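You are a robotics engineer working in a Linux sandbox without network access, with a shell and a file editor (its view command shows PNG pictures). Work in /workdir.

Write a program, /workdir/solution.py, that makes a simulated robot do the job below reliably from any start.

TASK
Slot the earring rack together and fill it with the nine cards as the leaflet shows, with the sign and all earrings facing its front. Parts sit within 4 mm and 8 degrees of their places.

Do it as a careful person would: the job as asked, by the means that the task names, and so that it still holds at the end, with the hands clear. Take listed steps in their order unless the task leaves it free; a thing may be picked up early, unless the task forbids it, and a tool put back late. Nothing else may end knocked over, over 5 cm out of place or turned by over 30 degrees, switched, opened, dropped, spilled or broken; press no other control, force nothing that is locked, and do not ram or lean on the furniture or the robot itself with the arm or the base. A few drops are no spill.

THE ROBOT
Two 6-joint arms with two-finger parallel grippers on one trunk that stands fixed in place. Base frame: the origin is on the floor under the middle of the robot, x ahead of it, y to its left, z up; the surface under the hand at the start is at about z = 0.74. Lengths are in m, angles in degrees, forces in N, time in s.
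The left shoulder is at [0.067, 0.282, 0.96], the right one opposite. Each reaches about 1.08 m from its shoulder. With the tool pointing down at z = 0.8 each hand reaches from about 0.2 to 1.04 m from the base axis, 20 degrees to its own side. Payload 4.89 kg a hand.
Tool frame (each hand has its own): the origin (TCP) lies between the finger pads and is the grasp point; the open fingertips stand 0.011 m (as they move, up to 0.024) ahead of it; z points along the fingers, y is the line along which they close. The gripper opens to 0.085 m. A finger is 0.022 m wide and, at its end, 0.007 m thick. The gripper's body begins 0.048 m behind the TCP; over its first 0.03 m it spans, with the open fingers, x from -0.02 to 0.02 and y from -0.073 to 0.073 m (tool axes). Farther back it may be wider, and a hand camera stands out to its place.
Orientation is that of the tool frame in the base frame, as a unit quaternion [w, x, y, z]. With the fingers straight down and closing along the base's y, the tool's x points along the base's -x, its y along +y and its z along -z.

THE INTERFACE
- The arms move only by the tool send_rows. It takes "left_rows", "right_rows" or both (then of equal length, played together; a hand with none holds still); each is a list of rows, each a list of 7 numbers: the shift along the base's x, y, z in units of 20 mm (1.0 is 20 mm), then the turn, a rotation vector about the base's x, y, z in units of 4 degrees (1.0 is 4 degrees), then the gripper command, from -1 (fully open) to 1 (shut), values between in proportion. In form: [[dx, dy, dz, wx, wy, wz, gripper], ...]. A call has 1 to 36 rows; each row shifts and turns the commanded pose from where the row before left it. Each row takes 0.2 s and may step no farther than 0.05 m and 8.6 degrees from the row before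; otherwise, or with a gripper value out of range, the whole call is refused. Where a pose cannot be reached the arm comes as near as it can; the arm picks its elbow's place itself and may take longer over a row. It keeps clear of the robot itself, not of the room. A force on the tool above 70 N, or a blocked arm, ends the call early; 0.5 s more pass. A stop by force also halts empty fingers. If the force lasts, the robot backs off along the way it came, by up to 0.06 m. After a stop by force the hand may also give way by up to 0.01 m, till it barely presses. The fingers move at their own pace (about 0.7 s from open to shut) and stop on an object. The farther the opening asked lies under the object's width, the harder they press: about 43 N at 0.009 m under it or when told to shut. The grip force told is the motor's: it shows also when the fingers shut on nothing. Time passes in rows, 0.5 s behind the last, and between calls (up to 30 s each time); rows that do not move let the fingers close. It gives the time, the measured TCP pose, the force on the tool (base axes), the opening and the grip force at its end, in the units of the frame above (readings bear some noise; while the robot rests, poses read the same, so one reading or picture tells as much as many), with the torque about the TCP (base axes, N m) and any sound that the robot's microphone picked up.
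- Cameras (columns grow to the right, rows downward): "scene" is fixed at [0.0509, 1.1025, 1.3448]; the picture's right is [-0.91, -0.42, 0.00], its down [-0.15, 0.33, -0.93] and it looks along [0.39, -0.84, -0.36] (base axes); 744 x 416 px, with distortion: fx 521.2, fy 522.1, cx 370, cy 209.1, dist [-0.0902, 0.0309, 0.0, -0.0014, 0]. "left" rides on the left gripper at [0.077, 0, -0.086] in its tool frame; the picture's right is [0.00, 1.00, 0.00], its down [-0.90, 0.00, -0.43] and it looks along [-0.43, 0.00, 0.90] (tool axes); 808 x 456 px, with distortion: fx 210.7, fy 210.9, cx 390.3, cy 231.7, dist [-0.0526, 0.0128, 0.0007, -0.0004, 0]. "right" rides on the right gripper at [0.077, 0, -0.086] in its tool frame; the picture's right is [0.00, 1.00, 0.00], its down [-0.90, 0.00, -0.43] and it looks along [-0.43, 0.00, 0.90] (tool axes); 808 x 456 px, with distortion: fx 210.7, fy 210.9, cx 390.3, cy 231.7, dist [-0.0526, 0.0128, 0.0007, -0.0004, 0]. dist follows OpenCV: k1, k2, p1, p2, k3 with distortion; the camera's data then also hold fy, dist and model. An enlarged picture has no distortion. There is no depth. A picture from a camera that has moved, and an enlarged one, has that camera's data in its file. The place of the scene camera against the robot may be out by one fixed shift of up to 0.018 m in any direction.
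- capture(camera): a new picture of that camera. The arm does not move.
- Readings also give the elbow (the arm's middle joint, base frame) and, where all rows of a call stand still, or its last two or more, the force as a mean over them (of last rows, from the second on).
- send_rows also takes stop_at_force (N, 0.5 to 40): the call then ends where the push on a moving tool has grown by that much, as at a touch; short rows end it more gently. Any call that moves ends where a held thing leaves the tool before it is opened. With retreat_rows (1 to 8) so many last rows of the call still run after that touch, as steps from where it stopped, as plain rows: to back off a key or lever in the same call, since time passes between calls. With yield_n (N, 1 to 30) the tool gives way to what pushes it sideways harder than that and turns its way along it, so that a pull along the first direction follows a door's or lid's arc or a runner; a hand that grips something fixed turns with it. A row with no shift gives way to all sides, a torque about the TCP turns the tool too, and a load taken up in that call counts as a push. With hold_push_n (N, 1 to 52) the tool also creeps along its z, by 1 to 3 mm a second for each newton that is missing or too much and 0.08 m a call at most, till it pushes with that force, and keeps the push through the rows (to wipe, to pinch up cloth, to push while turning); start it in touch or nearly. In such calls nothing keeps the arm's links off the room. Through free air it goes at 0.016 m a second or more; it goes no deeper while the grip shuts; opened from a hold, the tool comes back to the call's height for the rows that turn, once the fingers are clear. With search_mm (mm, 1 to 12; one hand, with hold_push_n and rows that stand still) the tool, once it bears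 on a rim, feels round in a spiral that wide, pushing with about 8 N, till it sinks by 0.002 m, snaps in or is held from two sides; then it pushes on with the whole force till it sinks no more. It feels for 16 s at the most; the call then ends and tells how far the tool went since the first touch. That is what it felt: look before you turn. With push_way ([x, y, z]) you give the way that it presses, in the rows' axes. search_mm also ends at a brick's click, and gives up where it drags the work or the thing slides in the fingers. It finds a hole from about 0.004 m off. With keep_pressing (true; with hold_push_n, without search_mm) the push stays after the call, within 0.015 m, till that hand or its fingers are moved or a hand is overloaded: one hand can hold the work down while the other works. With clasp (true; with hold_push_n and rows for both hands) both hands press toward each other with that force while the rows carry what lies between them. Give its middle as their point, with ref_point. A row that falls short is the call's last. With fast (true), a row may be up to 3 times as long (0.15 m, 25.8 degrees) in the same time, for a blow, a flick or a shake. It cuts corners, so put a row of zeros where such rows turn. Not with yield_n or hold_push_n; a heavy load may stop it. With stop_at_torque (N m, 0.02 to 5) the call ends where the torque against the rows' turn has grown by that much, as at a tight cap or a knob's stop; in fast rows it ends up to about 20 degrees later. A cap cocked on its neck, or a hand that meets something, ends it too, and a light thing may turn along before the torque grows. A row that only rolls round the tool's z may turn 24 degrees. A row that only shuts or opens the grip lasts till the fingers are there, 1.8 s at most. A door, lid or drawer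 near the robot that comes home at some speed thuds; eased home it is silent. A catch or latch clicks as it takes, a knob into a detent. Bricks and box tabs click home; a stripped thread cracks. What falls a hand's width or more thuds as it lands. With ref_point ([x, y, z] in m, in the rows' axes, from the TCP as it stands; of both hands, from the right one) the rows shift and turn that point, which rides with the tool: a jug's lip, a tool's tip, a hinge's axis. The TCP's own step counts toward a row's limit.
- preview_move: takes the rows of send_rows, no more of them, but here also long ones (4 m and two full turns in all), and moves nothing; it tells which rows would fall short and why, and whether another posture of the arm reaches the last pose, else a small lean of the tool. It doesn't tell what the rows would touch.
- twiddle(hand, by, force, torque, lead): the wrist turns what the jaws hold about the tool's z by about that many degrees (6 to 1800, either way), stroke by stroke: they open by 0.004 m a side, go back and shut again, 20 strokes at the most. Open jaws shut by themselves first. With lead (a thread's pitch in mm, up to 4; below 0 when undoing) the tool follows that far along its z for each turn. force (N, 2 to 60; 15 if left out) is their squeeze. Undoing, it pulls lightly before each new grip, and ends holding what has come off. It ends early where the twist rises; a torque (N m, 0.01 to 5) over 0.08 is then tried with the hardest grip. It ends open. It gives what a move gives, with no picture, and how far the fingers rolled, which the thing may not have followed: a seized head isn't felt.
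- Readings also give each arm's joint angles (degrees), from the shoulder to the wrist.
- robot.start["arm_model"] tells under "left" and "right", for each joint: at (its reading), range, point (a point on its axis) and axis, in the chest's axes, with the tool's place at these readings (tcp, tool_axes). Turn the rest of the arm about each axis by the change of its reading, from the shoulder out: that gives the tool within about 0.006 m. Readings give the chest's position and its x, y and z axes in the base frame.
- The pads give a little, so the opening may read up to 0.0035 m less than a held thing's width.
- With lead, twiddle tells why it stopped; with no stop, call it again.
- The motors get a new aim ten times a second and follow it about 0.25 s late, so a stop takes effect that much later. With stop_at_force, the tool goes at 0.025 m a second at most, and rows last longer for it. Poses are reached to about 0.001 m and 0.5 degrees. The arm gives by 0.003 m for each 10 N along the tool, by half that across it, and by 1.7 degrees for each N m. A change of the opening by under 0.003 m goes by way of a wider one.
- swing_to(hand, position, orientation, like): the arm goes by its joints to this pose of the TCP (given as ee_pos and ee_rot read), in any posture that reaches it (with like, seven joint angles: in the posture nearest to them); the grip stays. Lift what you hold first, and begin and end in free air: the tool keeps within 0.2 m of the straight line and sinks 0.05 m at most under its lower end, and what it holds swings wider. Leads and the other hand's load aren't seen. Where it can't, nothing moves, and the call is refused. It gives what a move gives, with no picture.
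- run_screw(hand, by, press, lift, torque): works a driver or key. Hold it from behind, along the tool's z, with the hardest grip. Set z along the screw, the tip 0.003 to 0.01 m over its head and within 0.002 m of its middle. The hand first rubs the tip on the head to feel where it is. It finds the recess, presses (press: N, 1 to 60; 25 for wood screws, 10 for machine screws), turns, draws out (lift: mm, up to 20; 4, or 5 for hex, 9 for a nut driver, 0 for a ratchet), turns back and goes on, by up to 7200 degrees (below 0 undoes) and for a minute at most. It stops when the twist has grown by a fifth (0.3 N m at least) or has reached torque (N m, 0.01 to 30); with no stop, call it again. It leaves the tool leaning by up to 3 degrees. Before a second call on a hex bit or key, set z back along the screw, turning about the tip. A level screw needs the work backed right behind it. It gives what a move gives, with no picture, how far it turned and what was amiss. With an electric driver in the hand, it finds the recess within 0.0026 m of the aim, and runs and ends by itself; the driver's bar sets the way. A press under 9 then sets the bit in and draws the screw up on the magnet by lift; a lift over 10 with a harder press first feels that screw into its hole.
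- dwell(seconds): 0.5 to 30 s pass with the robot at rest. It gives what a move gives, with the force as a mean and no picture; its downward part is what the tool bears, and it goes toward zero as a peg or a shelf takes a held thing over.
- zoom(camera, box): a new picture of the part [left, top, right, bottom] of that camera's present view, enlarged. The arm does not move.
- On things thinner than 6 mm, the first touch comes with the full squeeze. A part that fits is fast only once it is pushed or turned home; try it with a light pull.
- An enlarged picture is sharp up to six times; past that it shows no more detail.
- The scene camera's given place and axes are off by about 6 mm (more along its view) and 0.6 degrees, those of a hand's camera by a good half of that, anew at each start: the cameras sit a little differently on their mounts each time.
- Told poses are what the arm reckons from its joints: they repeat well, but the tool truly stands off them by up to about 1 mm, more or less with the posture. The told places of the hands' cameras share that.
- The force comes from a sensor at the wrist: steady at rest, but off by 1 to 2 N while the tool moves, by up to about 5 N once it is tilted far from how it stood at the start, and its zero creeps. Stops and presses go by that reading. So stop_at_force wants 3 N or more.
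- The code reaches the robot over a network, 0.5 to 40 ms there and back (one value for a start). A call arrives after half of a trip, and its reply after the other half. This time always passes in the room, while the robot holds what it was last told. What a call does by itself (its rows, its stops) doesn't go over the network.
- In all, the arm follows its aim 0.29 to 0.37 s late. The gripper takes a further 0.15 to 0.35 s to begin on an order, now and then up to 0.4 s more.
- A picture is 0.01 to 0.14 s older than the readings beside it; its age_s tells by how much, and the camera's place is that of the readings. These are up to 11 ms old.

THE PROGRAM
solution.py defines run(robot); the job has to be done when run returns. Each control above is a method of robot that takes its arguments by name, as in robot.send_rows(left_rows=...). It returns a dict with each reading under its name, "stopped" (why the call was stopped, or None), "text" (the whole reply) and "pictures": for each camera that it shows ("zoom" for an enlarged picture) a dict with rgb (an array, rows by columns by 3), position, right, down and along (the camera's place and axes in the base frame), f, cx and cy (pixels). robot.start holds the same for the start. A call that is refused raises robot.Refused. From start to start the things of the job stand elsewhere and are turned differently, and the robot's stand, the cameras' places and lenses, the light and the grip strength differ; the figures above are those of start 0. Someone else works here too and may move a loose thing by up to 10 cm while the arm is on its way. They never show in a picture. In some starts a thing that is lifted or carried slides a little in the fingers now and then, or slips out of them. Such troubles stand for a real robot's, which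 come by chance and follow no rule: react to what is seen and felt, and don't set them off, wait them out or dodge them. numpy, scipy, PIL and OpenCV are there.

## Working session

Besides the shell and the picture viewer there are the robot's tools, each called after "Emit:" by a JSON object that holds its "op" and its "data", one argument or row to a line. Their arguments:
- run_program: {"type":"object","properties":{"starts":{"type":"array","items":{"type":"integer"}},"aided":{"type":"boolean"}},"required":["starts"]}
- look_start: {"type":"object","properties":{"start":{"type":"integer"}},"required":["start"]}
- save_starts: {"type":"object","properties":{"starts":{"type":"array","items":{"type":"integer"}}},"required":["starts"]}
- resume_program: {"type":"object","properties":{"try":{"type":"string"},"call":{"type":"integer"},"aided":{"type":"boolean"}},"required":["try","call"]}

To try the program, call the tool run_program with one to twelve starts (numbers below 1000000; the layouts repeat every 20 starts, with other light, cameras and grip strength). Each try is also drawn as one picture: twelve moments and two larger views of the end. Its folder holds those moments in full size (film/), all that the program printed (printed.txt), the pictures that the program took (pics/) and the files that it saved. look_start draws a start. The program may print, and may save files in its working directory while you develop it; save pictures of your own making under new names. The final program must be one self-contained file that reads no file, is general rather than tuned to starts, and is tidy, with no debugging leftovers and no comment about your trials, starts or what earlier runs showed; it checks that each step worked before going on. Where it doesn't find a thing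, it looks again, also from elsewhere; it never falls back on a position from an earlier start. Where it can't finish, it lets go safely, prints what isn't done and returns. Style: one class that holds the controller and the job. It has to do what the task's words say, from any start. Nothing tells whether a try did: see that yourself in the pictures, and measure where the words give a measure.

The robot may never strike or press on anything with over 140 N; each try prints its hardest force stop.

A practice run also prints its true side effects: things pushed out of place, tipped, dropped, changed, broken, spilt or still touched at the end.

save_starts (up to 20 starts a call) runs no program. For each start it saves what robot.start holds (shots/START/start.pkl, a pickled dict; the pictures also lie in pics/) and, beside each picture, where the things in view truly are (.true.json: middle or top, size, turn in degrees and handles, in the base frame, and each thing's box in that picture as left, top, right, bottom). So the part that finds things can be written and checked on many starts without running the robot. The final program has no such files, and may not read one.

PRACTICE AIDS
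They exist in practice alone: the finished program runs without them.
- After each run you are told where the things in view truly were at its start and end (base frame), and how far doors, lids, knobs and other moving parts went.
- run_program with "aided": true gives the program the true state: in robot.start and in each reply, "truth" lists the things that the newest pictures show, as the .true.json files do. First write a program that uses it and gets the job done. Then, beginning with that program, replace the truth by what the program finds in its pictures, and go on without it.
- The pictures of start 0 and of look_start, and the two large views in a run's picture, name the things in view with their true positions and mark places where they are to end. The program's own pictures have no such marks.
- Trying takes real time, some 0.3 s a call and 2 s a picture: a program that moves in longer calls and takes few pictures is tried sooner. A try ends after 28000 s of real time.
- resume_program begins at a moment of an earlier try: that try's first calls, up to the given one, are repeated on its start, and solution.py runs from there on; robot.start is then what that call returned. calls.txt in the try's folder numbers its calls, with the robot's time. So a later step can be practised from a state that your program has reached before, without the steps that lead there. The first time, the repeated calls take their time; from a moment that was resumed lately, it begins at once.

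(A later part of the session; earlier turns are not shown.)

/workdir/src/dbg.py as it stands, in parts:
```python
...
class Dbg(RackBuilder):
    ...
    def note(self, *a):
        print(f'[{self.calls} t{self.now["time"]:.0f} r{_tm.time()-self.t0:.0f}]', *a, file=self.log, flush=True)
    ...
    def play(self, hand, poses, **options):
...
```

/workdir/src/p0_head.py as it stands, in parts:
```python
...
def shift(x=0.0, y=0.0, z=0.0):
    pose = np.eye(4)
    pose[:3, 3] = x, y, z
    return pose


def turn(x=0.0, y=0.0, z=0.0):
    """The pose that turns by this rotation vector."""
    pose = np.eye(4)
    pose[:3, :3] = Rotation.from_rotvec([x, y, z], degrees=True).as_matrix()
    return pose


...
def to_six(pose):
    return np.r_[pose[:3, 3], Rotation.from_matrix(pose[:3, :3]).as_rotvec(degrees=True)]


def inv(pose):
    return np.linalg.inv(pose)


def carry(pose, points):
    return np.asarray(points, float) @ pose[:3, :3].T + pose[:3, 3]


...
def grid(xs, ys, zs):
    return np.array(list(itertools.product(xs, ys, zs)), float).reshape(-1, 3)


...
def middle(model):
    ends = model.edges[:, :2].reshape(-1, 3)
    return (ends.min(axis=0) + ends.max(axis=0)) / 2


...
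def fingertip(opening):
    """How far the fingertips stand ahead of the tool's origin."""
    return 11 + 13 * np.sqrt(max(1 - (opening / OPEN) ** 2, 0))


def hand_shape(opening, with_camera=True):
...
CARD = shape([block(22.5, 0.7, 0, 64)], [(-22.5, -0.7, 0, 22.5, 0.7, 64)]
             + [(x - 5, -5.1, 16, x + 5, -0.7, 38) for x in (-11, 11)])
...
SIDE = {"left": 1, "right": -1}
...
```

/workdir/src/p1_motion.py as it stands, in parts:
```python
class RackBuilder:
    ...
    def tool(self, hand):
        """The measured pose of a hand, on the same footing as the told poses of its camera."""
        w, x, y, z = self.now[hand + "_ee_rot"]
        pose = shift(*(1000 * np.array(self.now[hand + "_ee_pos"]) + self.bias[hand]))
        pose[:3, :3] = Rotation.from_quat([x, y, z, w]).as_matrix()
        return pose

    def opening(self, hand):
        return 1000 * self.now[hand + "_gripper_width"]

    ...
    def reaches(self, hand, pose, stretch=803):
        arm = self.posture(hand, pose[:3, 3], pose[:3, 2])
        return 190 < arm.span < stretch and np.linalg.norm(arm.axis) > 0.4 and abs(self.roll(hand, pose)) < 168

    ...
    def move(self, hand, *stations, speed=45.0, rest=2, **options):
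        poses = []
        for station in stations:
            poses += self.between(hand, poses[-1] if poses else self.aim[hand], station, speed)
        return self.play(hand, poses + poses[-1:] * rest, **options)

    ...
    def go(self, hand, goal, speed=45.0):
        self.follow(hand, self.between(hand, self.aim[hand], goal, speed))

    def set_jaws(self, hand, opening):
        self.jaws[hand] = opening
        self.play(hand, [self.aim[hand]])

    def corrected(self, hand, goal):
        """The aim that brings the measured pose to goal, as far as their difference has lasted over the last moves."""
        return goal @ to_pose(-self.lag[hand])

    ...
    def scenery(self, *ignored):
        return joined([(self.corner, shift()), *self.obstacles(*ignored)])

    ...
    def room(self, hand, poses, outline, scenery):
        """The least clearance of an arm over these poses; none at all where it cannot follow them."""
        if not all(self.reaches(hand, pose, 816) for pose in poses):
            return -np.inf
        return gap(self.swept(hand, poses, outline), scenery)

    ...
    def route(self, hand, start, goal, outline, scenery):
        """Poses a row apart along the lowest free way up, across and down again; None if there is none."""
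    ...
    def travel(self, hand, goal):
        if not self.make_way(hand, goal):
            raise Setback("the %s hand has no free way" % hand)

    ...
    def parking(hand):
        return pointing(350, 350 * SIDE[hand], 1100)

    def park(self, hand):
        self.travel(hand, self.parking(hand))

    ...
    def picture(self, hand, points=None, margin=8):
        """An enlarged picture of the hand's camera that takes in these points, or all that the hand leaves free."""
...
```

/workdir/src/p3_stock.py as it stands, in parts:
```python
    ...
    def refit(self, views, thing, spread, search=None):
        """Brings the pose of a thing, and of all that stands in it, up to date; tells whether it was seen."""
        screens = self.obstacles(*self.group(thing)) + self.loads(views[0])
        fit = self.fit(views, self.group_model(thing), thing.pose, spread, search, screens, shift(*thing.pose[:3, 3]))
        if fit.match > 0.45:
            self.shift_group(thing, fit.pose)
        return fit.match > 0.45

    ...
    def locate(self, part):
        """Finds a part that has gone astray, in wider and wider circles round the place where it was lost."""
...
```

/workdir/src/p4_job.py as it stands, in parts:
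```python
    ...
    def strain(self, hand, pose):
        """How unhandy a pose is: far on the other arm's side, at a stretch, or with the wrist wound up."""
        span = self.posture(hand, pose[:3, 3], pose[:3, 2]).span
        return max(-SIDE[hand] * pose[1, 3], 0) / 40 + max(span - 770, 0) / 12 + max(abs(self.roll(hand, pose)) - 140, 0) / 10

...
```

```bash
cd /workdir && sed -n 270,520p src/p4_job.py; cat src/dbg.py
```

```text
        pose = self.best_turn(views, part, fit.pose, fit.pose)
        part.held = inv(tool) @ pose
        part.sure = part.kind != "card" or self.facing(views, part, pose) > 0.3
        if not part.sure:
            raise Setback("the front of the %s was not seen" % part.name)

    def hand_over(self, hand, seats):
        """Passes the held part to the other hand, if possible in a grasp that can put it into one of these seats."""
        part, other = self.load[hand], OTHER[hand]
        kind, giver = KINDS[part.kind], joined([(hand_shape(part.grasp.width + RELEASE), inv(part.held))])
        free = [grasp for grasp in kind.grasps + kind.pinches if not grasp.shut
                and gap(joined([(hand_shape(grasp.opening), grasp.pose @ shift(z=-length)) for length in (0, 30)]), giver) > 2]
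        handy = [grasp for grasp in kind.grasps if any(grasp is some for some in free)
                 and any(self.fits_seat(other, part, grasp.pose, grasp.width, seat) for seat in seats)]
        for options in filter(None, (handy, free)):
            k = self.meet(hand, [(grasp.cost + self.distrust(other, grasp), grasp.pose) for grasp in options], options[0].opening, STAND_OFF)
            if k is not None:
                break
        else:
            raise Setback("the %s cannot be passed to the other hand" % part.name)
        grasp, tool = options[k], self.tool(hand)
        self.jaws[other] = grasp.opening
        self.go(other, tool @ part.held @ grasp.pose @ shift(z=-45), speed=20)
        view = self.picture(other, carry(tool @ part.held, corners(part.model)), 14)
        fit = self.fit_warily([view], part.model, tool @ part.held, (1, 2, 1, 1, 0.5, 1), ((3, 5, 0, 0, 0, 3),), self.obstacles(),
                              tool @ part.held @ grasp.pose @ shift(z=18))
        self.note("HANDOVER", other, round(fit.match, 2), fit.moved, "grasp", to_six(grasp.pose), "tools", tool[:3, 2:].T, self.tool(other)[:3, 2])
        part.pose = fit.pose if fit.match > 0.5 else tool @ part.held
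        goal, width = self.corrected(other, stance(part.pose) @ grasp.pose), part.grasp.width
        if not (self.move(other, goal @ shift(z=-35), goal, speed=7, stop_at_force=5) and self.grip(other, part, grasp)):
            self.failed.append((other, grasp))
            part.sure = False
            self.go(other, goal @ shift(z=-STAND_OFF), speed=20)
            raise Setback("the %s hand did not get hold of the %s" % (other, part.name))
        self.set_jaws(hand, width + RELEASE)
        self.go(hand, self.aim[hand] @ shift(z=-STAND_OFF), speed=20)

    # ------------------------------------------------------------------ putting a part into its seat

    def post_watch(self, hand):
        """Brings the idle hand to where its camera sees the rack's front or back; tells whether it got there."""
        target, side = carry(self.base.pose, [0, 0, 110]), SIDE[hand]
        scenery = joined([(self.scenery(), shift()), (self.keep_out(OTHER[hand]), shift())])
        posts = []
        for bearing, distance in itertools.product(range(65, 156, 10), (400, 470, 540)):
            pose = self.looking(target, side * bearing + 180, 30, distance)
            slant = max(0.8 - abs(np.sin(np.radians(side * bearing - heading(self.base.pose)))), 0)
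            if self.reaches(hand, pose) and self.room(hand, [pose], self.outline(hand), scenery) > 22:
                there = np.allclose(pose, self.aim[hand], atol=0.03, rtol=0.02)
                posts.append((10 * slant + abs(bearing - 120) / 45 + abs(distance - 470) / 100 - 2 * there, there, pose))
        return any(there or self.pass_by(hand, pose) for _, there, pose in sorted(posts, key=lambda post: post[0])[:3])

    def second_view(self, hand, points):
        """The idle hand's picture of these points, put on the footing on which the rack's pose is known."""
        view = self.picture(hand, points, 14)
        fit = self.fit([view], self.group_model(self.base), self.base.pose, (1.5, 1.5, 1.5, 0.05, 0.05, 0.05),
                       (3, 3, 0, 0, 0, 0), self.loads(view))
        if fit.match > 0.4:
            view.told = self.base.pose @ inv(fit.pose) @ view.told
        return view

    def look_at_load(self, hand, seat, watched):
        """Measures the rack, and how the part sits in the fingers; tells whether it sat as it was thought to."""
        part, tool = self.load[hand], self.tool(hand)
        points = np.r_[carry(self.base.pose @ seat, corners(part.model)), carry(tool @ part.held, corners(part.model))]
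        views = [self.picture(hand, points, 14)]
        if not self.refit(views, self.base, (2, 2, 0.7, 0.1, 0.1, 0.6), (3, 3, 0, 0, 0, 0)):
            raise Setback("the rack was not where it had been")
        if watched:
            views.append(self.second_view(OTHER[hand], points))
        fit = self.fit_warily(views, part.model, tool @ part.held, (3, 0.5, 5, 0.4, 4, 0.4),
                              ((4, 0, 8, 0, 7, 0), (9, 0, 20, 0, 12, 0)), self.obstacles(), tool @ shift(z=14))
        self.note('LOAD', part.name, round(fit.match, 2), fit.moved)
        if fit.match > 0.5:
            part.held = inv(tool) @ fit.pose
        return fit.match > 0.5 and np.abs(fit.moved).max() < 3

    def offset(self, hand, seat):
        """The held part's pose against its seat."""
        return to_six(inv(self.base.pose @ seat) @ self.tool(hand) @ self.load[hand].held)

    def place(self, hand, part, seat):
        kind = KINDS[part.kind]
        half = min(np.abs(corners(part.model)[:, :2]).max(), PANEL_XS[1])

        def above(height, aside=(0, 0)):
            return self.base.pose @ seat @ shift(*aside, kind.depth + height) @ inv(part.held)

        self.travel(hand, above(HOVER))
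        watched = self.post_watch(OTHER[hand])
        view = self.picture(hand, carry(self.base.pose, corners(BASE)))
        if not self.refit([view], self.base, (3, 3, 0.7, 0.1, 0.1, 1.5), (5, 5, 0, 0, 0, 2)):
            self.find_again(hand, self.base)
            raise Setback("the rack was not where it had been")
        for aside in ((0, 0), (0, 0), (1, 0.5), (-1, -0.5), (-1, 0.5), (1, -0.5)):
            for _ in range(3):
                self.move(hand, self.corrected(hand, above(12)), speed=10, stop_at_force=5)
                if self.look_at_load(hand, seat, watched):
                    break
            for height in (3.5, 2.5, 2, 2):
                self.move(hand, self.corrected(hand, above(height, aside)), speed=8, stop_at_force=6)
                error = self.offset(hand, seat) - [*aside, 0, 0, 0, 0]
                self.note("error", error)
                if np.hypot(*error[:2]) + half * np.radians(abs(error[5])) < 0.9 or self.now["stopped"]:
                    break
            for force, radius, pace in ((6, 0, 1.4), (11, 0.8, 0.6), (11, 0.8, 0.6)):
                rest = self.offset(hand, seat)[2]
                if rest > 1.8:
                    steps = np.arange(1, (rest + 3.5) / pace + 1)
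                    self.play(hand, [shift(radius * np.cos(k), radius * np.sin(k), -pace * k) @ self.aim[hand] for k in steps],
                              stop_at_force=force)
                    self.note("pressed", self.offset(hand, seat))
            if abs(self.offset(hand, seat)[2]) > 1.8:
                self.look_at_load(hand, seat, watched)
            if abs(self.offset(hand, seat)[2]) < 1.8:
                break
        else:
            self.go(hand, above(HOVER), speed=12)
            self.failed.append((hand, part.grasp))
            part.sure = False
            raise Setback("the %s did not go in" % part.name)
        self.take_seat(part, seat)
        self.let_go(hand, part.pose)
        points = carry(part.pose, corners(part.model))
        view = self.second_view(OTHER[hand], points) if watched else self.picture(hand, points)
        if not self.sits(part, [view]):
            part.host, part.seat, part.astray = None, None, True
            raise Setback("the %s does not seem to sit in its place" % part.name)

    def take_seat(self, part, seat):
        part.host, part.seat, part.pose = self.base, seat, self.base.pose @ seat @ (SAG if part.kind == "card" else shift())

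    def sits(self, part, views):
        """Whether these pictures show a part in its seat."""
        fit = self.fit_warily(views, part.model, part.pose, (1, 1, 3, 2, 2, 0.5), ((0, 0, 14, 6, 6, 0),), self.obstacles(part),
                              part.pose @ shift(*middle(part.model)))
        self.note('VERIFY', part.name, round(fit.match, 2), fit.moved)
        return fit.match > 0.45 and np.all(np.abs(fit.moved) < TOLERANCE)

    # ------------------------------------------------------------------ the job

    def free_seats(self, seats):
        taken = [thing.seat[:3, 3] for thing in self.things if thing.seat is not None]
        return [seat for seat in seats if not any(np.allclose(seat[:3, 3], place) for place in taken)]

    def fetch(self, name, seats):
        """Gets a part of this name into a hand, or at least nearer to that."""
        parts = [thing for thing in self.things if thing.name == name and thing.seat is None]
        parts = [part for part in parts if part.origin is not None] or parts
        part = parts[0]
        if part.astray:
            self.locate(part)
            pivot = shift(*middle(part.model))
            for seat in seats:
                if part.sure and np.all(np.abs(to_six(inv(self.base.pose @ seat @ pivot) @ part.pose @ pivot)) < TOLERANCE):
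                    return self.take_seat(part, seat)
        choice = self.plan(parts, seats) or self.plan_pinch(part)
        face_down = part.kind == "card" and part.pose[2, 1] > 0.98 and part.pose[2, 3] < TABLE + 9
        tipping = face_down and self.plan_tipping(part, part.pose)
        if choice:
            self.pick(*choice)
        elif tipping:
            self.tip_up(part, tipping)
        elif part.host is None:
            self.nudge(part)
        else:
            raise Setback("no hand can take a %s" % name)

    def advance(self, name, seats):
        """Takes the next step towards bringing a part of this name into one of these seats."""
        hand = next((hand for hand in SIDE if self.load[hand] is not None), None)
        if hand is None:
            return self.fetch(name, seats)
        part = self.load[hand]
        if not part.sure:
            return self.examine(hand)
        grip = inv(part.held)
        for seat in sorted(seats, key=lambda seat: self.strain(hand, shift(z=HOVER) @ self.base.pose @ seat @ grip)):
            if self.distrust(hand, part.grasp) < 25 and self.can_deliver(hand, part, grip, part.grasp.width, seat, self.aim[hand]):
                return self.place(hand, part, seat)
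        return self.hand_over(hand, seats)

    def fill(self, name, seats):
        """Brings one part of this name into one of these seats, and gives up when the same thing keeps going wrong."""
        self.failed, setbacks = [], []
        for _ in range(40):
            try:
                self.advance(name, seats)
            except Setback as setback:
                self.note("SETBACK", setback)
                setbacks.append(str(setback))
                if setbacks.count(setbacks[-1]) > 4:
                    raise
            if len(self.free_seats(seats)) < len(seats):
                return
        raise Setback("no %s could be brought into its place" % name)

    def inspect(self):
        """Looks the rack over, in which a loose rail or panel shows in what it carries; tells whether all sits well."""
        views = self.views_round(carry(self.base.pose, [0, 0, 100]), 140)
        loose = [part for part in self.things if part.kind in ("card", "sign") and not self.sits(part, views)]
        for part in loose:
            part.host, part.seat, part.astray = None, None, True
        return not loose

    def assemble(self):
        for hand in SIDE:
            self.go(hand, shift(z=max(1080 - self.aim[hand][2, 3], 0)) @ self.aim[hand])
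        for hand in SIDE:
            self.go(hand, self.parking(hand))
        self.take_stock()
        for _ in range(3):
            for name, seats in LEAFLET_STEPS:
                while self.free_seats(seats):
                    self.fill(name, self.free_seats(seats))
            if self.inspect():
                return
        raise Setback("not all parts sit as they should")

    def set_down(self, hand):
        """Lowers what a hand holds onto free table, and lets it go."""
        part, pose = self.load[hand], self.aim[hand]
        foot = np.r_[carry(pose @ part.held, middle(part.model))[:2], carry(pose, corners(self.outline(hand)))[:, 2].min()]
        places = grid(range(360, 761, 40), range(-320, 321, 40), [TABLE + 20])
        for place in places[np.argsort(-self.openness(part, places))[:30]]:
            goal = shift(*(place - foot)) @ pose
            if self.room(hand, [goal], self.outline(hand), self.scenery()) > 10 and self.make_way(hand, goal):
                self.move(hand, shift(z=-25) @ goal, speed=5, stop_at_force=4)
                return self.let_go(hand, self.tool(hand) @ part.held)
        raise Setback("there is no room to set the %s down" % part.name)

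    def run(self):
        troubles = (Setback, self.robot.Refused)
        try:
            self.assemble()
            print("The rack is put together and holds all nine cards.")
        except troubles as trouble:
            missing = dict.fromkeys(name for name, seats in LEAFLET_STEPS if self.free_seats(seats))
            print("Not finished: %s. Not in place: %s." % (trouble, ", ".join(missing)))
        for hand in SIDE:
            try:
                self.aim[hand] = self.tool(hand)
                if self.load[hand] is not None:
                    self.set_down(hand)
                self.park(hand)
            except troubles as trouble:
                print("The %s hand is not clear: %s." % (hand, trouble))


import pickle as _pk, time as _tm, traceback as _tb, inspect as _in
np.set_printoptions(precision=2, suppress=True, linewidth=200)
class Dbg(RackBuilder):
    count = 0
    def __init__(self, robot):
        self.log = open('log.txt', 'w'); self.t0 = _tm.time(); self.calls = 0; self.depth = 0; self.fits = []
        super().__init__(robot)
    def note(self, *a):
        print(f'[{self.calls} t{self.now["time"]:.0f} r{_tm.time()-self.t0:.0f}]', *a, file=self.log, flush=True)
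    def prepared(self, hand, picture, opening):
        view = super().prepared(hand, picture, opening)
        self.count += 1; self.calls += 1
        view.id = self.count
        pic = dict(picture); pic['rgb'] = cv2.imencode('.jpg', picture['rgb'], [1, 97, cv2.IMWRITE_JPEG_SAMPLING_FACTOR, cv2.IMWRITE_JPEG_SAMPLING_FACTOR_444])[1]
        _pk.dump((hand, pic, opening, dict(self.mount), self.state()), open(f'v{self.count:03d}.pkl', 'wb'))
        return view
    def state(self):
        ix = lambda t: next((i for i, o in enumerate(self.things) if o is t), None)
        return dict(things=[{**{k: v for k, v in vars(t).items() if k not in ('model', 'host', 'grasp')}, 'grasp': t.grasp and dict(vars(t.grasp)), 'host': ix(t.host), 'origin': t.origin and (ix(t.origin[0]), t.origin[1])} for t in self.things],
                    load={h: ix(p) for h, p in self.load.items()}, table=self.table_colour, walls=(self.corner.centres[1, 0] - self.corner.halves[1, 0], self.corner.centres[2, 1] + self.corner.halves[2, 1]), truth=self.now.get('truth'))
    def fit(self, views, model, pose, spread, search=None, screens=(), frame=None):
        f = super().fit(views, model, pose, spread, search, screens, frame)
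        who = _in.stack(0)[1].function
        self.note('  fit', who, 'v', [v.id for v in views][:3], f'm{f.match:.2f}', 'moved', f.moved, 'doubt', f.doubt)
        self.fits.append((who, [v.id for v in views], model, pose, f.pose, list(screens), spread, search, frame))
        return f
    def play(self, hand, poses, **options):
        self.calls += (len(poses) + 35) // 36; ok = None; had = any(p is not None for p in self.load.values())
        try:
            ok = super().play(hand, poses, **options)
        finally:
            n = self.now
            if not ok or options or had or len(poses) == 1:
                self.note('  play', hand[0], len(poses), options or '', 'err', to_six(inv(poses[-1]) @ self.tool(hand)), 'F', np.array(n[hand + '_ft_force']), 'T', np.array(n[hand + '_wrist_torque']), f'w{self.opening("left"):.1f}/{self.opening("right"):.1f}', n['stopped'] or '')
            self.watch_truth()
            for line in n['text'].split('\n'):
                if any(k in line.lower() for k in ('sound', 'heard', 'thud', 'click', 'short', 'slid', 'slip')): self.note('  TEXT', line[:300])
        return ok
    known = None
    def watch_truth(self):
        T = self.now.get('truth')
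        if not T: return
        if self.known is None: self.known = []
        for t in T:
            c = np.array(t['centre']) * 1000
            if not any(k in t['name'] for k in ('rack', 'panel', 'rail', 'card', 'sign')): continue
            held = [h for h, p in self.load.items() if p is not None and p.kind in t['name'] and np.linalg.norm(carry(self.tool(h) @ p.held, corners(p.model).max(0) * [0, 0, .5]) - c) < 15]
            if held:
                h = held[0]; p = self.load[h]
                self.note('    held', carry(inv(self.tool(h) @ p.held), c) - corners(p.model).max(0) * [0, 0, .5], t['tilt'])
                continue
            if not any(n == t['name'] and np.linalg.norm(c - k) < 4 for n, k in self.known):
                if self.things: self.note('  TRUTH', t['name'], c, t['yaw'], t['tilt'])
                self.known.append((t['name'], c))
    def calibrate(self, hand):
        super().calibrate(hand); self.note('CAL', hand, to_six(self.mount[hand]), to_six(self.base.pose))
    def pick(self, hand, part, grasp):
        self.note('PICK', part.name, part.pose[:3, 3], hand, 'tip', (grasp.pose @ shift(z=24))[:3, 3], 'z', grasp.pose[:3, 2], 'w', grasp.width, 'world z', (part.pose @ grasp.pose)[:3, 2])
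        super().pick(hand, part, grasp)
    def tip_up(self, card, t):
        self.note('TIP_UP', t.hand, t.side, card.pose[:3, 3]); super().tip_up(card, t)
    def take_seat(self, part, seat):
        self.note('SEATED', part.name, seat[:3, 3]); super().take_seat(part, seat)
    def fill(self, name, seats):
        if not DROP: return super().fill(name, seats)
        try: super().fill(name, seats)
        except Setback as e:
            self.note('GAVE UP', name, e); print('GAVE UP', name, e, 'call', self.calls)
            if 'card' not in name: raise
            for h in SIDE:
                if self.load[h] is not None: self.set_down(h)
            part = next((t for t in self.things if t.name == name and t.seat is None and t.origin is not None), None)
            if part is None: raise
            part.seat, part.kind, part.astray = seats[0], 'leaflet', False
    dice = None
    def follow(self, hand, poses):
        part = self.load[hand]
        if self.dice is None: self.dice = np.random.default_rng(int(1e5 * abs(self.robot.start['left_ee_pos'][1])) + SEED)
        if part is not None and len(poses) > 14 and _in.stack(0)[4].function == 'place' and not hasattr(part, 'dropped'):
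            part.dropped = True
            if self.dice.uniform() < DROP.get(part.kind, 0):
                steps = np.cumsum([np.linalg.norm((a - b)[:3, 3]) + 3 for a, b in zip(poses, poses[1:])])
                k = int(np.searchsorted(steps, self.dice.uniform(*DROP_AT) * steps[-1]))
                self.note('FORCED DROP', part.name, poses[k][:3, 3])
                send, self.load[hand] = self.robot.send_rows, None
                class R:
                    n = 0
                    def send_rows(r, **o):
                        for row in o[hand + '_rows']:
                            r.n += 1
                            if r.n >= k: row[6] = 1 - 2 * (part.grasp.width + 9) / OPEN
                        return send(**o)
                robot, self.robot = self.robot, R()
                self.play(hand, poses[:k + 3]); self.robot = robot
                self.load[hand] = part; self.play(hand, [self.aim[hand]] * 4)
                poses = poses[k + 3:]
        super().follow(hand, poses)


DROP, DROP_AT, SEED = {'card': 0.4}, (0.05, 0.95), 0
def run(robot):
    b = Dbg(robot)
    finish(b, b.run)


def finish(b, job):
    try:
        job()
    except Exception:
        print(_tb.format_exc()[-200:]); b.note(_tb.format_exc())
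        try:
            for h in SIDE: b.play(h, [b.aim[h]] * 4); b.picture(h)
        except Exception: pass
    _pk.dump([(w, i, dict(vars(m)), p, q, [(dict(vars(a)), c) for a, c in s], sp, se, fr) for w, i, m, p, q, s, sp, se, fr in b.fits], open('fits.pkl', 'wb'))
    print('t', b.now['time'], 'pics', b.count, 'real', round(_tm.time() - b.t0))
```

```bash
cd /workdir && cat exp/one.py tools/mk_resume.py tools/off.py; ls exp tools; cat tools/t_resc.py
```

```text
def experiment(b):
    part = next(t for t in b.things if t.origin is not None and t.seat is None)
    if part not in b.load.values() if False else all(part is not p for p in b.load.values()): part.astray = True
    seats = dict(LEAFLET_STEPS)[part.name]; n = len(b.free_seats(seats)); bad = 0
    for _ in range(16):
        try: b.advance(part.name, b.free_seats(seats))
        except Setback as e:
            b.note('SETBACK', e); bad += 1
            if bad > 2: break
        if len(b.free_seats(seats)) < n: break
    for h in SIDE: b.park(h)
# mk_resume.py RUN VIEW BODYFILE : a solution.py that takes up the state of an earlier try (development only)
import sys,pickle,base64,glob,zlib,re
import numpy as np
run,i,body=sys.argv[1],int(sys.argv[2]),open(sys.argv[3]).read()
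d=pickle.load(open(f'/workdir/runs/{run}/v{i:03d}.pkl','rb'))
n=int(re.search(r'start(\d+)',run).group(1))
st=dict(d[4]); st.pop('truth',None)
plain=lambda o: {k:plain(v) for k,v in o.items()} if isinstance(o,dict) else [plain(v) for v in o] if isinstance(o,(list,tuple)) else ('ARR',o.tolist()) if isinstance(o,np.ndarray) else o.item() if isinstance(o,np.generic) else o
for t in st['things']:
    o=t.get('origin')
    if o is not None and not isinstance(o[0],(int,type(None))):
        t['origin']=(next(k for k,u in enumerate(st['things']) if u['kind']==o[0].kind),o[1])
blob=repr(plain(dict(state=st,mount=d[3])))
src=''.join(open(f).read() for f in sorted(glob.glob('/workdir/src/p*.py')))+open('/workdir/src/dbg.py').read()
src+=f'''

def _arr(o):
    if isinstance(o, tuple) and len(o) == 2 and o[0] == 'ARR': return np.array(o[1])
    if isinstance(o, dict): return {{k: _arr(v) for k, v in o.items()}}
    if isinstance(o, list): return [_arr(v) for v in o]
    return o
SAVED = _arr({blob})
def run(robot):
    start = dict(robot.start); start['pictures'] = {{h: robot.capture(camera=h)['pictures'][h] for h in SIDE}}
    class R:
        def __getattr__(self, k): return start if k == 'start' else getattr(robot, k)
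    b = Dbg(R()); st = SAVED['state']; b.mount = SAVED['mount']; b.table_colour = st['table']
    for t in st['things']:
        n = b.add(t['kind'], t['pose']); vars(n).update(t)
    for t in b.things:
        t.host = None if t.host is None else b.things[t.host]
        if t.origin is not None: t.origin = (t if t.origin[0] is None else b.things[t.origin[0]], t.origin[1])
        if t.origin is not None and t.origin[1][2, 3] > 500: t.origin = (t.origin[0], inv(t.origin[0].pose) @ t.origin[1])
        t.grasp = t.grasp and SimpleNamespace(**t.grasp)
    b.base = b.things[0]; b.load = {{h: None if k is None else b.things[k] for h, k in st['load'].items()}}
    b.corner = corner_shape(*st.get('walls', (985, -585)))
    b.jaws = {{h: b.load[h].grasp.shut if b.load[h] else b.opening(h) for h in SIDE}}
    finish(b, lambda: experiment(b))
'''+body
open('/workdir/solution.py','w').write(src); compile(src,'s','exec'); print('ok')
import glob,pickle,json,sys,re,time
import numpy as np, cv2
src=''.join(open(f).read() for f in sorted(glob.glob('/workdir/src/p*.py')))
exec(compile(src,'core','exec'))
np.set_printoptions(precision=2,suppress=True,linewidth=170)
from types import SimpleNamespace as NS
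def builder(start=0):
    s=pickle.load(open(f'/workdir/shots/{start%20}/start.pkl','rb'))
    return RackBuilder(NS(start=s))
def load(b,run,i,mount=False):
    d=pickle.load(open(f'/workdir/runs/{run}/v{i:03d}.pkl','rb'))
    hand,pic,opening,m=d[:4]
    pic['rgb']=cv2.imdecode(pic['rgb'],1)
    if mount: b.mount.update(m)
    if not isinstance(opening,dict): opening={hand:(b.camera_pose(pic)@inv(CAMERA),opening)}
    v=b.prepared(hand,pic,opening); v.id=i; v.state=d[4] if len(d)>4 else None
    return v
def truth(i,name):
    T={}
    for c in ('scene','left','right'):
        for t in json.load(open(f'/workdir/shots/{i%20}/pics/000_{c}.true.json'))['things']:
            T[(t['name'],tuple(t['centre']))]=t
    out=[]
    for t in T.values():
        if name in t['name']:
            z=746 if 'base' in name else t['foot_top_z'][0]*1000
            out.append(shift(t['centre'][0]*1000,t['centre'][1]*1000,z)@turn(z=t['yaw']))
    return out
def draw(b,v,items,im=None,screens=(),step=2.0):
    im=v.rgb[:,:,::-1].copy() if im is None else im
    for k,(model,pose) in enumerate(items):
        ends=carry(pose,model.edges[:,:2]); eye=b.eye(v)[:3,3]
        facing=np.einsum("ikj,ij->ik", model.edges[:, 2:] @ pose[:3, :3].T, unit(eye - ends.mean(axis=1)))
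        P=np.concatenate([np.linspace(a,c,max(3,int(np.linalg.norm(a-c)/step))) for a,c in ends[facing.max(1)>0.02]])
        P=P[b.in_sight(v,P,[*items,*screens])]
        for u in b.project(v,P)[0]:
            cv2.circle(im,(int(u[0]*16),int(u[1]*16)),10,[(0,0,255),(0,255,0),(255,0,255),(0,255,255)][k%4],-1,cv2.LINE_AA,4)
    return im
def sheet(ims,cols=2,sc=1,out='/workdir/view/a.jpg',flip=True):
    ims=[cv2.resize(i[::-1,::-1] if flip else i,None,fx=sc,fy=sc,interpolation=cv2.INTER_AREA) for i in ims]
    while len(ims)%cols: ims.append(np.zeros_like(ims[0]))
    cv2.imwrite(out,np.vstack([np.hstack(ims[i:i+cols]) for i in range(0,len(ims),cols)]))
def fits(run):
    F=pickle.load(open(f'/workdir/runs/{run}/fits.pkl','rb'))
    return [NS(who=w,ids=i,model=NS(**m),before=p,after=q,screens=[(NS(**a),c) for a,c in s],spread=sp,search=se,frame=fr) for w,i,m,p,q,s,sp,se,fr in F]
def overlay(b,run,i,F,step=2.0,raw=False):
    v=load(b,run,i,True); im=v.rgb[:,:,::-1].copy()
    if not raw:
        for k,f in enumerate([f for f in F if i in f.ids and len(f.ids)<3]):
            if f.who=='second_view':
                if f.after is not None: v.told=f.before@inv(f.after)@v.told
                continue
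            ends=carry(f.after,f.model.edges[:,:2]); eye=b.eye(v)[:3,3]
            facing=np.einsum("ikj,ij->ik", f.model.edges[:, 2:] @ f.after[:3, :3].T, unit(eye - ends.mean(axis=1)))
            P=np.concatenate([np.linspace(a,c,max(3,int(np.linalg.norm(a-c)/step))) for a,c in ends[facing.max(1)>0.02]])
            P=P[b.in_sight(v,P,[(f.model,f.after),*f.screens])]
            for u in b.project(v,P)[0]:
                cv2.circle(im,(int(u[0]*16),int(u[1]*16)),10,[(0,0,255),(0,255,0),(255,0,255),(0,255,255)][k%4],-1,cv2.LINE_AA,4)
    return im
def restore(run,i=None):
    b=builder(int(run.split('start')[1]))
    i=i or len(glob.glob(f'/workdir/runs/{run}/v*.pkl'))
    v=load(b,run,i,True); st=v.state
    b.things=[NS(**t,model=MODELS[t['kind']]) for t in st['things']]
    for t in b.things: t.host=None if t.host is None else b.things[t.host]
    for t in b.things:
        if not hasattr(t,'sure'):
            t.sure=True; t.astray=False; t.grasp=None
            if t.origin: t.origin=(t if t.origin[0] is None else next(u for u in b.things if u.kind==t.origin[0].kind),t.origin[1]); t.origin=(t.origin[0],inv(t.origin[0].pose)@t.origin[1])
        else:
            if t.origin: t.origin=(b.things[t.origin[0]],t.origin[1])
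            t.grasp=t.grasp and NS(**t.grasp)
    if 'walls' in st: b.corner=corner_shape(*st['walls'])
    b.note=lambda *a:print('   ',*a)
    b.load={h:None if k is None else b.things[k] for h,k in st['load'].items()}
    b.base=b.things[0]; b.table_colour=st['table']; b.aim=dict(v.tools)
    return b,v
def fake(b):
    def play(hand,poses,**o):
        for p in poses:
            d=to_six(inv(b.aim[hand])@p); assert np.linalg.norm(d[:3])<=50 and np.linalg.norm(d[3:])<=8.6,d
            b.aim[hand]=p
        b.now=dict(b.now,stopped=None); return True
    b.play=play; b.tool=lambda h:b.aim[h]; b.aim={h:b.parking(h) for h in SIDE}
    b.opening=lambda h:max(b.jaws[h],1.4); b.holds=lambda h,g:True
    b.picture=lambda *a:None; b.refit=lambda *a:True
    b.fit_warily=lambda v,m,pose,*a:NS(pose=pose,match=1.0,moved=np.zeros(6)); b.best_turn=lambda v,p,pose,f:pose; b.facing=lambda *a:1
    b.second_view=lambda *a:None
    def place(hand,part,seat): print('    PLACE',hand); b.take_seat(part,seat); b.load[hand]=None
    b.place=place
    def locate(part): part.astray=False; part.sure=False
    b.locate=locate
exp:
buckle.py
one.py
seesaw.py

tools:
drops.py
ev.sh
first.py
hunts.py
leaf.py
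lg.sh
lib0.py
mk_resume.py
mont.py
off.py
ov.py
overview.py
raw.py
reach.py
rect.py
t2.py
t8.py
t_arm.py
t_cal.py
t_cal2.py
t_col.py
t_crop.py
t_dbg.py
t_dim.py
t_drop.py
t_face.py
t_find.py
t_hunt.py
t_leaf.py
t_plan.py
t_resc.py
t_room.py
t_tray.py
t_wall.py
t_way.py
th.py
from off import *
def case(run,ids):
    b,v=restore(run,ids[0]); views=[load(b,run,i,True) for i in ids]
    part=next(t for t in b.things if t.origin is not None and t.seat is None); part.astray=True
    b.views_round=lambda *a:views
    print(run); t0=time.time(); b.locate(part); fake(b)
    seats=b.free_seats(dict(LEAFLET_STEPS)[part.name])
    for k in range(8):
        t0=time.time()
        try: b.advance(part.name,seats)
        except Setback as e: print('  SETBACK',e)
        print('  step',k,round(time.time()-t0,1),{h:p is not None for h,p in b.load.items()},carry(part.pose,middle(part.model)),{h:(b.aim[h][:3,3].round(),b.aim[h][:3,2].round(1)) for h in SIDE} if 0 else '')
        if part.seat is not None: break
case('010_start9',[47,48,49]); case('010_start16',[89,90,91]); case('010_start4',[51,52,53])
```

```bash
cd /workdir && ls; ls tries 2>/dev/null | head -80; python3 tools/drops.py 015 | cut -c1-220
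```

```text
__pycache__
build.sh
exp
pics
runs
shots
solution.py
src
src_bak_010
start0
tools
view
0@108 n None | [441 -157 751 ] y [-0.81 0.59 0. ] | !lP OK 66
0@159 n None | [795 223 776] y [0.17 0.89 -0.41] | !!!!lP!!l!!!!! FAIL 506
0@418 F brown card [679 257 755] -930 112 | [677 257 753] y [-0.35 0.02 -0.94] | !lPEH OK 133
1@154 F black card [570 -24 756] 1790 66 | [569 -26 753 ] y [-0.02 -0.4 -0.92] | !lPEH OK 128
1@223 F white card [661 46 761] -1180 90 | [661 44 764] y [-0. -0.02 1. ] | !lNlNlSlSl!!!!! FAIL 262
1@300 F white card [663 84 761] -980 90 | [663 82 764] y [-0.01 -0.01 1. ] | !lNlNlNlNlSlNlNlNlNlNlNlTEH OK 821
1@545 F white card [621 192 748] -1100 108 | [619 191 750] y [-0.29 0.1 0.95] | !lNlNlNlNlNlNlNlNlNlNlNlNlNlNlNlNlNlNlNlNlNl FAIL 3432
1@1520 F brown card [700 -7 756] -1210 69 | [700 -10 759] y [0.17 -0.42 0.89] | !lSlSlSlSlSlSlSlSlSlSlSlSlSlSlSlSlSlSlSlSlSl FAIL 1690
1@1923 n None | None | ! OK 20
2@179 F black card [649 96 752] -1380 90 | [647 93 749] y [-0.29 -0.26 -0.92] | !lNlNlPEH OK 266
2@268 F white card [561 103 761] -810 90 | [561 102 763] y [0. 0.01 1. ] | !lNlSlNlNlNlNlNlNlNlNlNlNlNlNlNlNlNlNlNlNlNl FAIL 1952
2@846 F white card [604 51 751] 60 68 | [603 51 753 ] y [-0.02 0.38 0.92] | !lNlNlNlNlNlNlNl!!!!! FAIL 454
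2@969 F white card [615 -12 845] 930 3 | [820 200 755] y [-0.02 0.03 1. ] | !l!!!!! FAIL 132
2@1011 F brown card [495 19 748] -610 104 | [494 17 750 ] y [-0.27 -0.02 0.96] | !lNlNlNlNlNlN!N!N!N!N!N!N!N!N!N!N!N!N!N!N! FAIL 563
2@1155 F brown card [542 71 760] 440 88 | [591 187 778] y [1. 0.04 -0. ] | !lP!lNl!!!!! FAIL 160
2@1208 n None | None | !P OK 40
3@259 F brown card [477 123 761] -1160 90 | [477 123 763] y [0. 0.01 1. ] | !lNlSlSlSlSlSlNlNlNlNlNlNlNlNlNlNlNlNlNlNlNl FAIL 2105
5@88 n None | None | !P OK 38
5@209 n None | [530 301 778] y [0.94 0.33 0.03] | !lP OK 63
5@240 n None | [470 356 778] y [0.94 0.33 0.01] | !lP OK 65
5@289 n None | [569 314 778] y [0.94 0.33 0.02] | !lP OK 66
7@134 F None | [600 143 778] y [0.89 -0.45 0.05] | !lP OK 83
7@183 n None | [675 -118 816] y [-0.19 0.98 0. ] | !l OK 30
7@219 F white card [640 40 743] -690 90 | [639 39 745 ] y [0. 0. 1.] | !lNlNlTEH OK 282
7@309 F white card [670 -81 845] 100 2 | [669 -80 845] y [-0.21 0.98 0.05] | !l OK 94
8@159 F black card [620 67 753] 540 101 | [620 67 751] y [0.06 -0.25 -0.97] | !lNlN OPEN
11@136 n None | [556 -286 751. ] y [-0. -0. -1.] | !lPEH!EH!E!E!E!E!E! FAIL 405
12@229 F white card [665 -88 818] 140 145 | [664 -90 820] y [0.19 -0.78 0.6 ] | !l!!!!! FAIL 92
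13@136 F black card [602 160 750] -1580 79 | [602 159 751] y [-0.15 -0.28 0.95] | !lNlNlNlNlNlNlNlNlNlNlNlNlNlNlNlNlNlNlNlNlNl OK 2303
13@820 F black card [706 195 751] -970 72 | [708. 194 753] y [0.29 -0.16 0.94] | !lNlNlNlNlNlNlNlNlNlNlNlNlNlNlNlNlNlNlN!!!!! FAIL 1160
13@1155 n None | None | ! OK 13
13@1188 F white card [624 157 757] -810 95 | [625 155 759] y [-0.03 -0.44 0.9 ] | !lSlSlSlNlNlNlNlNlNlNlNlNlNlNlNlNlNlNlNlNlNl FAIL 2050
13@1773 F brown card [559 202 755] -1160 90 | [559 199 756] y [-0.33 -0.66 0.67] | !lPEH OK 121
13@1839 F white card [680 148 751] -1060 72 | [665 119 754] y [-0.02 -0.64 0.77] | !l!!!!! FAIL 47
14@191 F white card [514 -26 779] -1080 90 | None | !!!!!! FAIL 558
14@351 F white card [727 205 761] -1110 90 | [727 203 762] y [-0.01 0.01 1. ] | !lNlNlNlNlNlNlNlNlNlNlNlNlNlNlNlNlNlNlNlNlNl FAIL 3433
14@1301 F white card [621 175 743] -1480 90 | [621 173 745 ] y [-0. 0. 1.] | !lNlNlNlNlNlNlNlNlNlNlNlNlNlNlNlNlNlNlNlNlNl FAIL 2017
14@1902 F brown card [579 -118 875] 1560 3 | [578 -121 875] y [-0.41 -0.91 0.05] | !l OK 46
14@2161 n brown card [732 68 743] 310 90 | [732 69 748] y [-0.19 -0.2 0.96] | !lNlNlNlNlNlNlNlNlNlN FAIL 518
17@159 F black card [643 30 815] 1760 3 | [642 26 813] y [-0.06 -1. 0.05] | !l OK 33
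17@177 F black card [607 213 790] -1210 5 | [608 211 787] y [0.86 -0.51 0.09] | !lP OK 67
17@210 F white card [623 109 748] -1320 79 | [623 108 749] y [0.04 -0.25 0.97] | !lNl!!!!! FAIL 90
17@243 F white card [569 218 761] -940 90 | [612 108 749] y [0.03 -0.26 0.97] | !lNlNlNlNlNlNlNlNlNlNlNlNlNlNlNlNlNlNlNlNlNl FAIL 3407
17@1221 F brown card [605 230 761] -870 90 | [604 229 763] y [-0. 0.01 1. ] | !lNlSlNlNlNlNlNlNlNlNlNlT!lT!lT!lT!lT! FAIL 848
17@1494 F brown card [547 272 764] -800 141 | [605 106 749] y [0.04 -0.25 0.97] | !lNlNlNlNlNlNlNlNlNlNlNlNlNlNlNlNlNlNlNlNlNl FAIL 2091
```

```bash
cd /workdir && sed -i "s/^DROP, DROP_AT, SEED = .*/DROP, DROP_AT, SEED = {}, (0.05, 0.95), 0/" src/dbg.py && cat > exp/scoop.py <<'EOF'
def tcard(b, near):
    T = [t for t in b.now.get('truth') or [] if 'card' in t['name'] and 'holder' not in t['name'] and 'tray' not in t['name']]
    if not T: return None
    t = min(T, key=lambda t: np.linalg.norm(1000 * np.array(t['centre']) - near))
    return t if np.linalg.norm(1000 * np.array(t['centre']) - near) < 70 else None
def say(b, tag, near, hand):
    t = tcard(b, near)
    s = None if t is None else (np.round(1000 * np.array(t['centre']), 1), t['yaw'], t['tilt'])
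    b.note('   ##', tag, s, 'F', np.array(b.now[hand + '_ft_force']), 'w', round(b.opening(hand), 1), b.now['stopped'])
    return t
def trial(b, card, edge, e, slide, speed, w=18):
    # edge frame: origin at the near edge's middle on the front face, x towards the far edge, z up
    L, at, way = {'top': (64, (0, -0.7, 64), (0, 0, -1)), 'foot': (64, (0, -0.7, 0), (0, 0, 1)), 'r': (45, (22.5, -0.7, 52), (-1, 0, 0)), 'l': (45, (-22.5, -0.7, 52), (1, 0, 0))}[edge]
    def frame():
        F = shift(*at); F[:3, :3] = np.c_[way, np.cross([0, 1, 0], way), [0, 1, 0]]
        return card.pose @ F
    best = None
    for hand, flip in itertools.product(SIDE, (0, 180)):
        fing = turn(y=90 + e) @ turn(z=90) @ shift(z=-fingertip(w))
        sgn = np.sign(fing[2, 1]); fing = fing @ shift(y=sgn * w / 2) @ turn(z=flip)
        p = frame() @ shift(x=-2.5, z=-4.4 + 7 * np.cos(np.radians(e)) + 4) @ fing
        ok = b.room(hand, [p, shift(z=40) @ p], hand_shape(w), b.scenery(card)) > -1 and b.reaches(hand, p) and b.route(hand, b.parking(hand), shift(z=40) @ p, hand_shape(w), b.scenery())
        if ok and (best is None or b.strain(hand, p) < best[0]): best = (b.strain(hand, p), hand, fing)
    if best is None: b.note('TRIAL', edge, e, 'infeasible'); return
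    _, hand, fing = best
    b.note('TRIAL', edge, e, slide, speed, hand)
    b.jaws[hand] = w
    low = -4.4 + 7 * np.cos(np.radians(e))
    b.travel(hand, frame() @ shift(x=-2.5, z=low + 40) @ fing)
    pts = carry(card.pose, middle(CARD) + grid(*[(-40, 40)] * 3))
    b.refit([b.picture(hand, pts)], card, (2, 2, 0.01, 0.01, 0.01, 1), (4, 4, 0, 0, 0, 2))
    near = carry(card.pose, middle(CARD)); F = frame(); t0 = say(b, 'start', near, hand)
    b.go(hand, b.corrected(hand, F @ shift(x=-3, z=low + 4) @ fing), speed=12)
    b.move(hand, shift(z=-9) @ b.aim[hand], speed=0.8, stop_at_force=3, rest=0)
    touch = inv(F) @ b.tool(hand) @ inv(fing); b.note('   touch', to_six(touch), 'expected', low); say(b, 'touch', near, hand)
    z0 = touch[2, 3]; base = b.tool(hand) @ inv(fing) @ inv(shift(-3, 0, 0))
    def at_(phi, inset):
        r = L + 0.5 - inset
        return shift(*(F[:3, :3] @ [3 + L - r * np.cos(np.radians(phi)) + slide * phi / e, 0, r * np.sin(np.radians(phi))])) @ start
    start = b.aim[hand]
    b.move(hand, at_(0, 3), speed=1.5); say(b, 'engaged', near, hand)
    phis = np.linspace(0, e - 4, int(L * np.radians(e) / speed) + 2)
    parts = np.array_split(phis[1:], 4)
    for ph in parts:
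        b.play(hand, [at_(p, 3) for p in ph]); say(b, 'phi %.0f' % ph[-1], near, hand)
    b.picture(hand, pts)
    top = b.aim[hand]
    b.move(hand, top @ shift(z=12), speed=4); say(b, 'inserted', near, hand)
    ins = b.aim[hand]
    b.jaws[hand] = 0; up = fing[:3, :3].T @ [0, 0, 1]
    b.move(hand, ins @ shift(y=-np.sign(up[1]) * (w / 2 - 1), z=fingertip(w) - fingertip(0)), speed=3); b.set_jaws(hand, 0); t = say(b, 'shut', near, hand)
    got = b.opening(hand) > 0.5
    b.picture(hand, pts)
    b.note('RESULT', edge, e, slide, speed, 'HELD' if got else 'missed', round(b.opening(hand), 2))
    if got:
        b.move(hand, shift(z=8) @ b.aim[hand], speed=8); say(b, 'lifted', near, hand); b.move(hand, shift(z=-7) @ b.aim[hand], speed=8)
    b.set_jaws(hand, w)
    b.move(hand, b.aim[hand] @ shift(z=-25), speed=3)
    b.move(hand, shift(z=20) @ b.aim[hand], speed=8, rest=4); t = say(b, 'left', near, hand)
    if t is None or abs(t['tilt'] - 90) > 3 or t0 is None: return 'lost'
    c0, c1 = 1000 * np.array(t0['centre']), 1000 * np.array(t['centre'])
    card.pose = shift(*(c1 * [1, 1, 0])) @ turn(z=t['yaw'] - t0['yaw']) @ shift(*(-c0 * [1, 1, 0])) @ card.pose
def experiment(b):
    card = next(t for t in b.things if t.origin is not None and t.seat is None)
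    card.astray = True; b.locate(card)
    for args in TRIALS:
        if trial(b, card, *args) == 'lost': b.note('LOST'); break
    for h in SIDE: b.park(h)
TRIALS = [('top', 60, 8, 3), ('foot', 60, 8, 3), ('r', 60, 6, 3), ('l', 60, 6, 3), ('top', 68, 8, 3), ('foot', 68, 8, 3), ('top', 52, 8, 3), ('foot', 52, 8, 3)]
EOF
python3 tools/mk_resume.py 013_start9 6 exp/scoop.py; cat tools/lg.sh tools/ev.sh; ls runs | tail -20; sed -n 160,168p runs/013_start9/calls.txt
```

```text
ok
# compact log filter: lg.sh run
sed -e 's/doubt.*//' -e 's/ T \[[^]]*\]//' -e "s/{'stop_at_force': /SF/" -e 's/stopped in row/STOP/' -e 's/(left hand): the force on the tool changed.*//' -e 's/(right hand): the force on the tool changed.*//' -e 's/  */ /g' -e 's/ r[0-9]*\]/]/' -e 's/\[ /[/g' /workdir/runs/$1/log.txt
# ev.sh RUN : the events of a run
sh /workdir/tools/lg.sh $1 | awk '/FORCED|SETBACK|GAVE UP/{on=1} on&&/FORCED|SETBACK|GAVE UP|LOCATE|NUDGE|TIP_UP|TIPPED|EXAMINE|HANDOVER|PICK|SEATED|TRUTH|Error/{print} /SEATED/{on=0}' | cut -c1-${2:-150}
010_start6
010_start7
010_start8
010_start9
011_start9
012_start9
013_start9
014_start9
015_start0
015_start1
015_start11
015_start12
015_start13
015_start14
015_start17
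015_start2
015_start3
015_start5
015_start7
015_start8
160 380.9 s send_rows
161 385.8 s send_rows
162 387.2 s send_rows
163 391.6 s send_rows
164 393.2 s send_rows
165 395.7 s send_rows
166 395.7 s zoom
167 400.6 s send_rows
168 400.6 s zoom
```

Emit:
{"op": "resume_program", "data": {
  "try": "013_start9",
  "call": 164,
  "aided": true
}}

```text
start 9: the program ran to its end; ended at 633 s after 119 calls; force stops 0; side effects: none; picture: runs/016_start9/film.png
truly, at the start (base frame, m): rack base middle [0.484, -0.057, 0.749], turned 98.0 degrees; stepped side panel middle [0.872, 0.286, 0.846], turned -83.0 degrees; stepped side panel middle [0.878, 0.232, 0.846], turned -83.0 degrees; slotted rail middle [0.467, -0.312, 0.751], turned -109.0 degrees; black earring card middle [0.661, 0.288, 0.779], turned -82.0 degrees; black earring card middle [0.71, 0.222, 0.779], turned -82.0 degrees; black earring card middle [0.731, 0.37, 0.779], turned -82.0 degrees; slotted rail middle [0.662, -0.227, 0.751], turned -82.0 degrees; white earring card middle [0.651, 0.36, 0.779], turned -82.0 degrees; white earring card middle [0.701, 0.294, 0.779], turned -82.0 degrees; white earring card middle [0.75, 0.228, 0.779], turned -82.0 degrees; slotted rail middle [0.719, -0.221, 0.751], turned -92.0 degrees; brown earring card middle [0.671, 0.217, 0.779], turned -82.0 degrees; brown earring card middle [0.691, 0.365, 0.779], turned -82.0 degrees; brown earring card middle [0.74, 0.299, 0.779], turned -82.0 degrees; green sign middle [0.819, -0.238, 0.769], turned -91.0 degrees
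truly, at the end (base frame, m): rack base middle [0.484, -0.057, 0.749], turned 98.0 degrees; stepped side panel middle [0.472, 0.027, 0.846], turned 98.0 degrees; stepped side panel middle [0.496, -0.141, 0.846], turned 98.0 degrees; slotted rail middle [0.532, -0.051, 0.782], turned -82.0 degrees; black earring card middle [0.661, 0.288, 0.779], turned -82.0 degrees; black earring card middle [0.7, 0.04, 0.743], turned -91.0 degrees; black earring card middle [0.731, 0.37, 0.779], turned -82.0 degrees; slotted rail middle [0.492, -0.056, 0.812], turned -82.0 degrees; white earring card middle [0.651, 0.36, 0.779], turned -82.0 degrees; white earring card middle [0.701, 0.294, 0.779], turned -82.0 degrees; white earring card middle [0.75, 0.228, 0.779], turned -82.0 degrees; slotted rail middle [0.452, -0.061, 0.842], turned -82.0 degrees; brown earring card middle [0.671, 0.217, 0.779], turned -82.0 degrees; brown earring card middle [0.691, 0.365, 0.779], turned -82.0 degrees; brown earring card middle [0.74, 0.299, 0.779], turned -82.0 degrees; green sign middle [0.819, -0.238, 0.769], turned -91.0 degrees
t 633.3 pics 23 real 197
```

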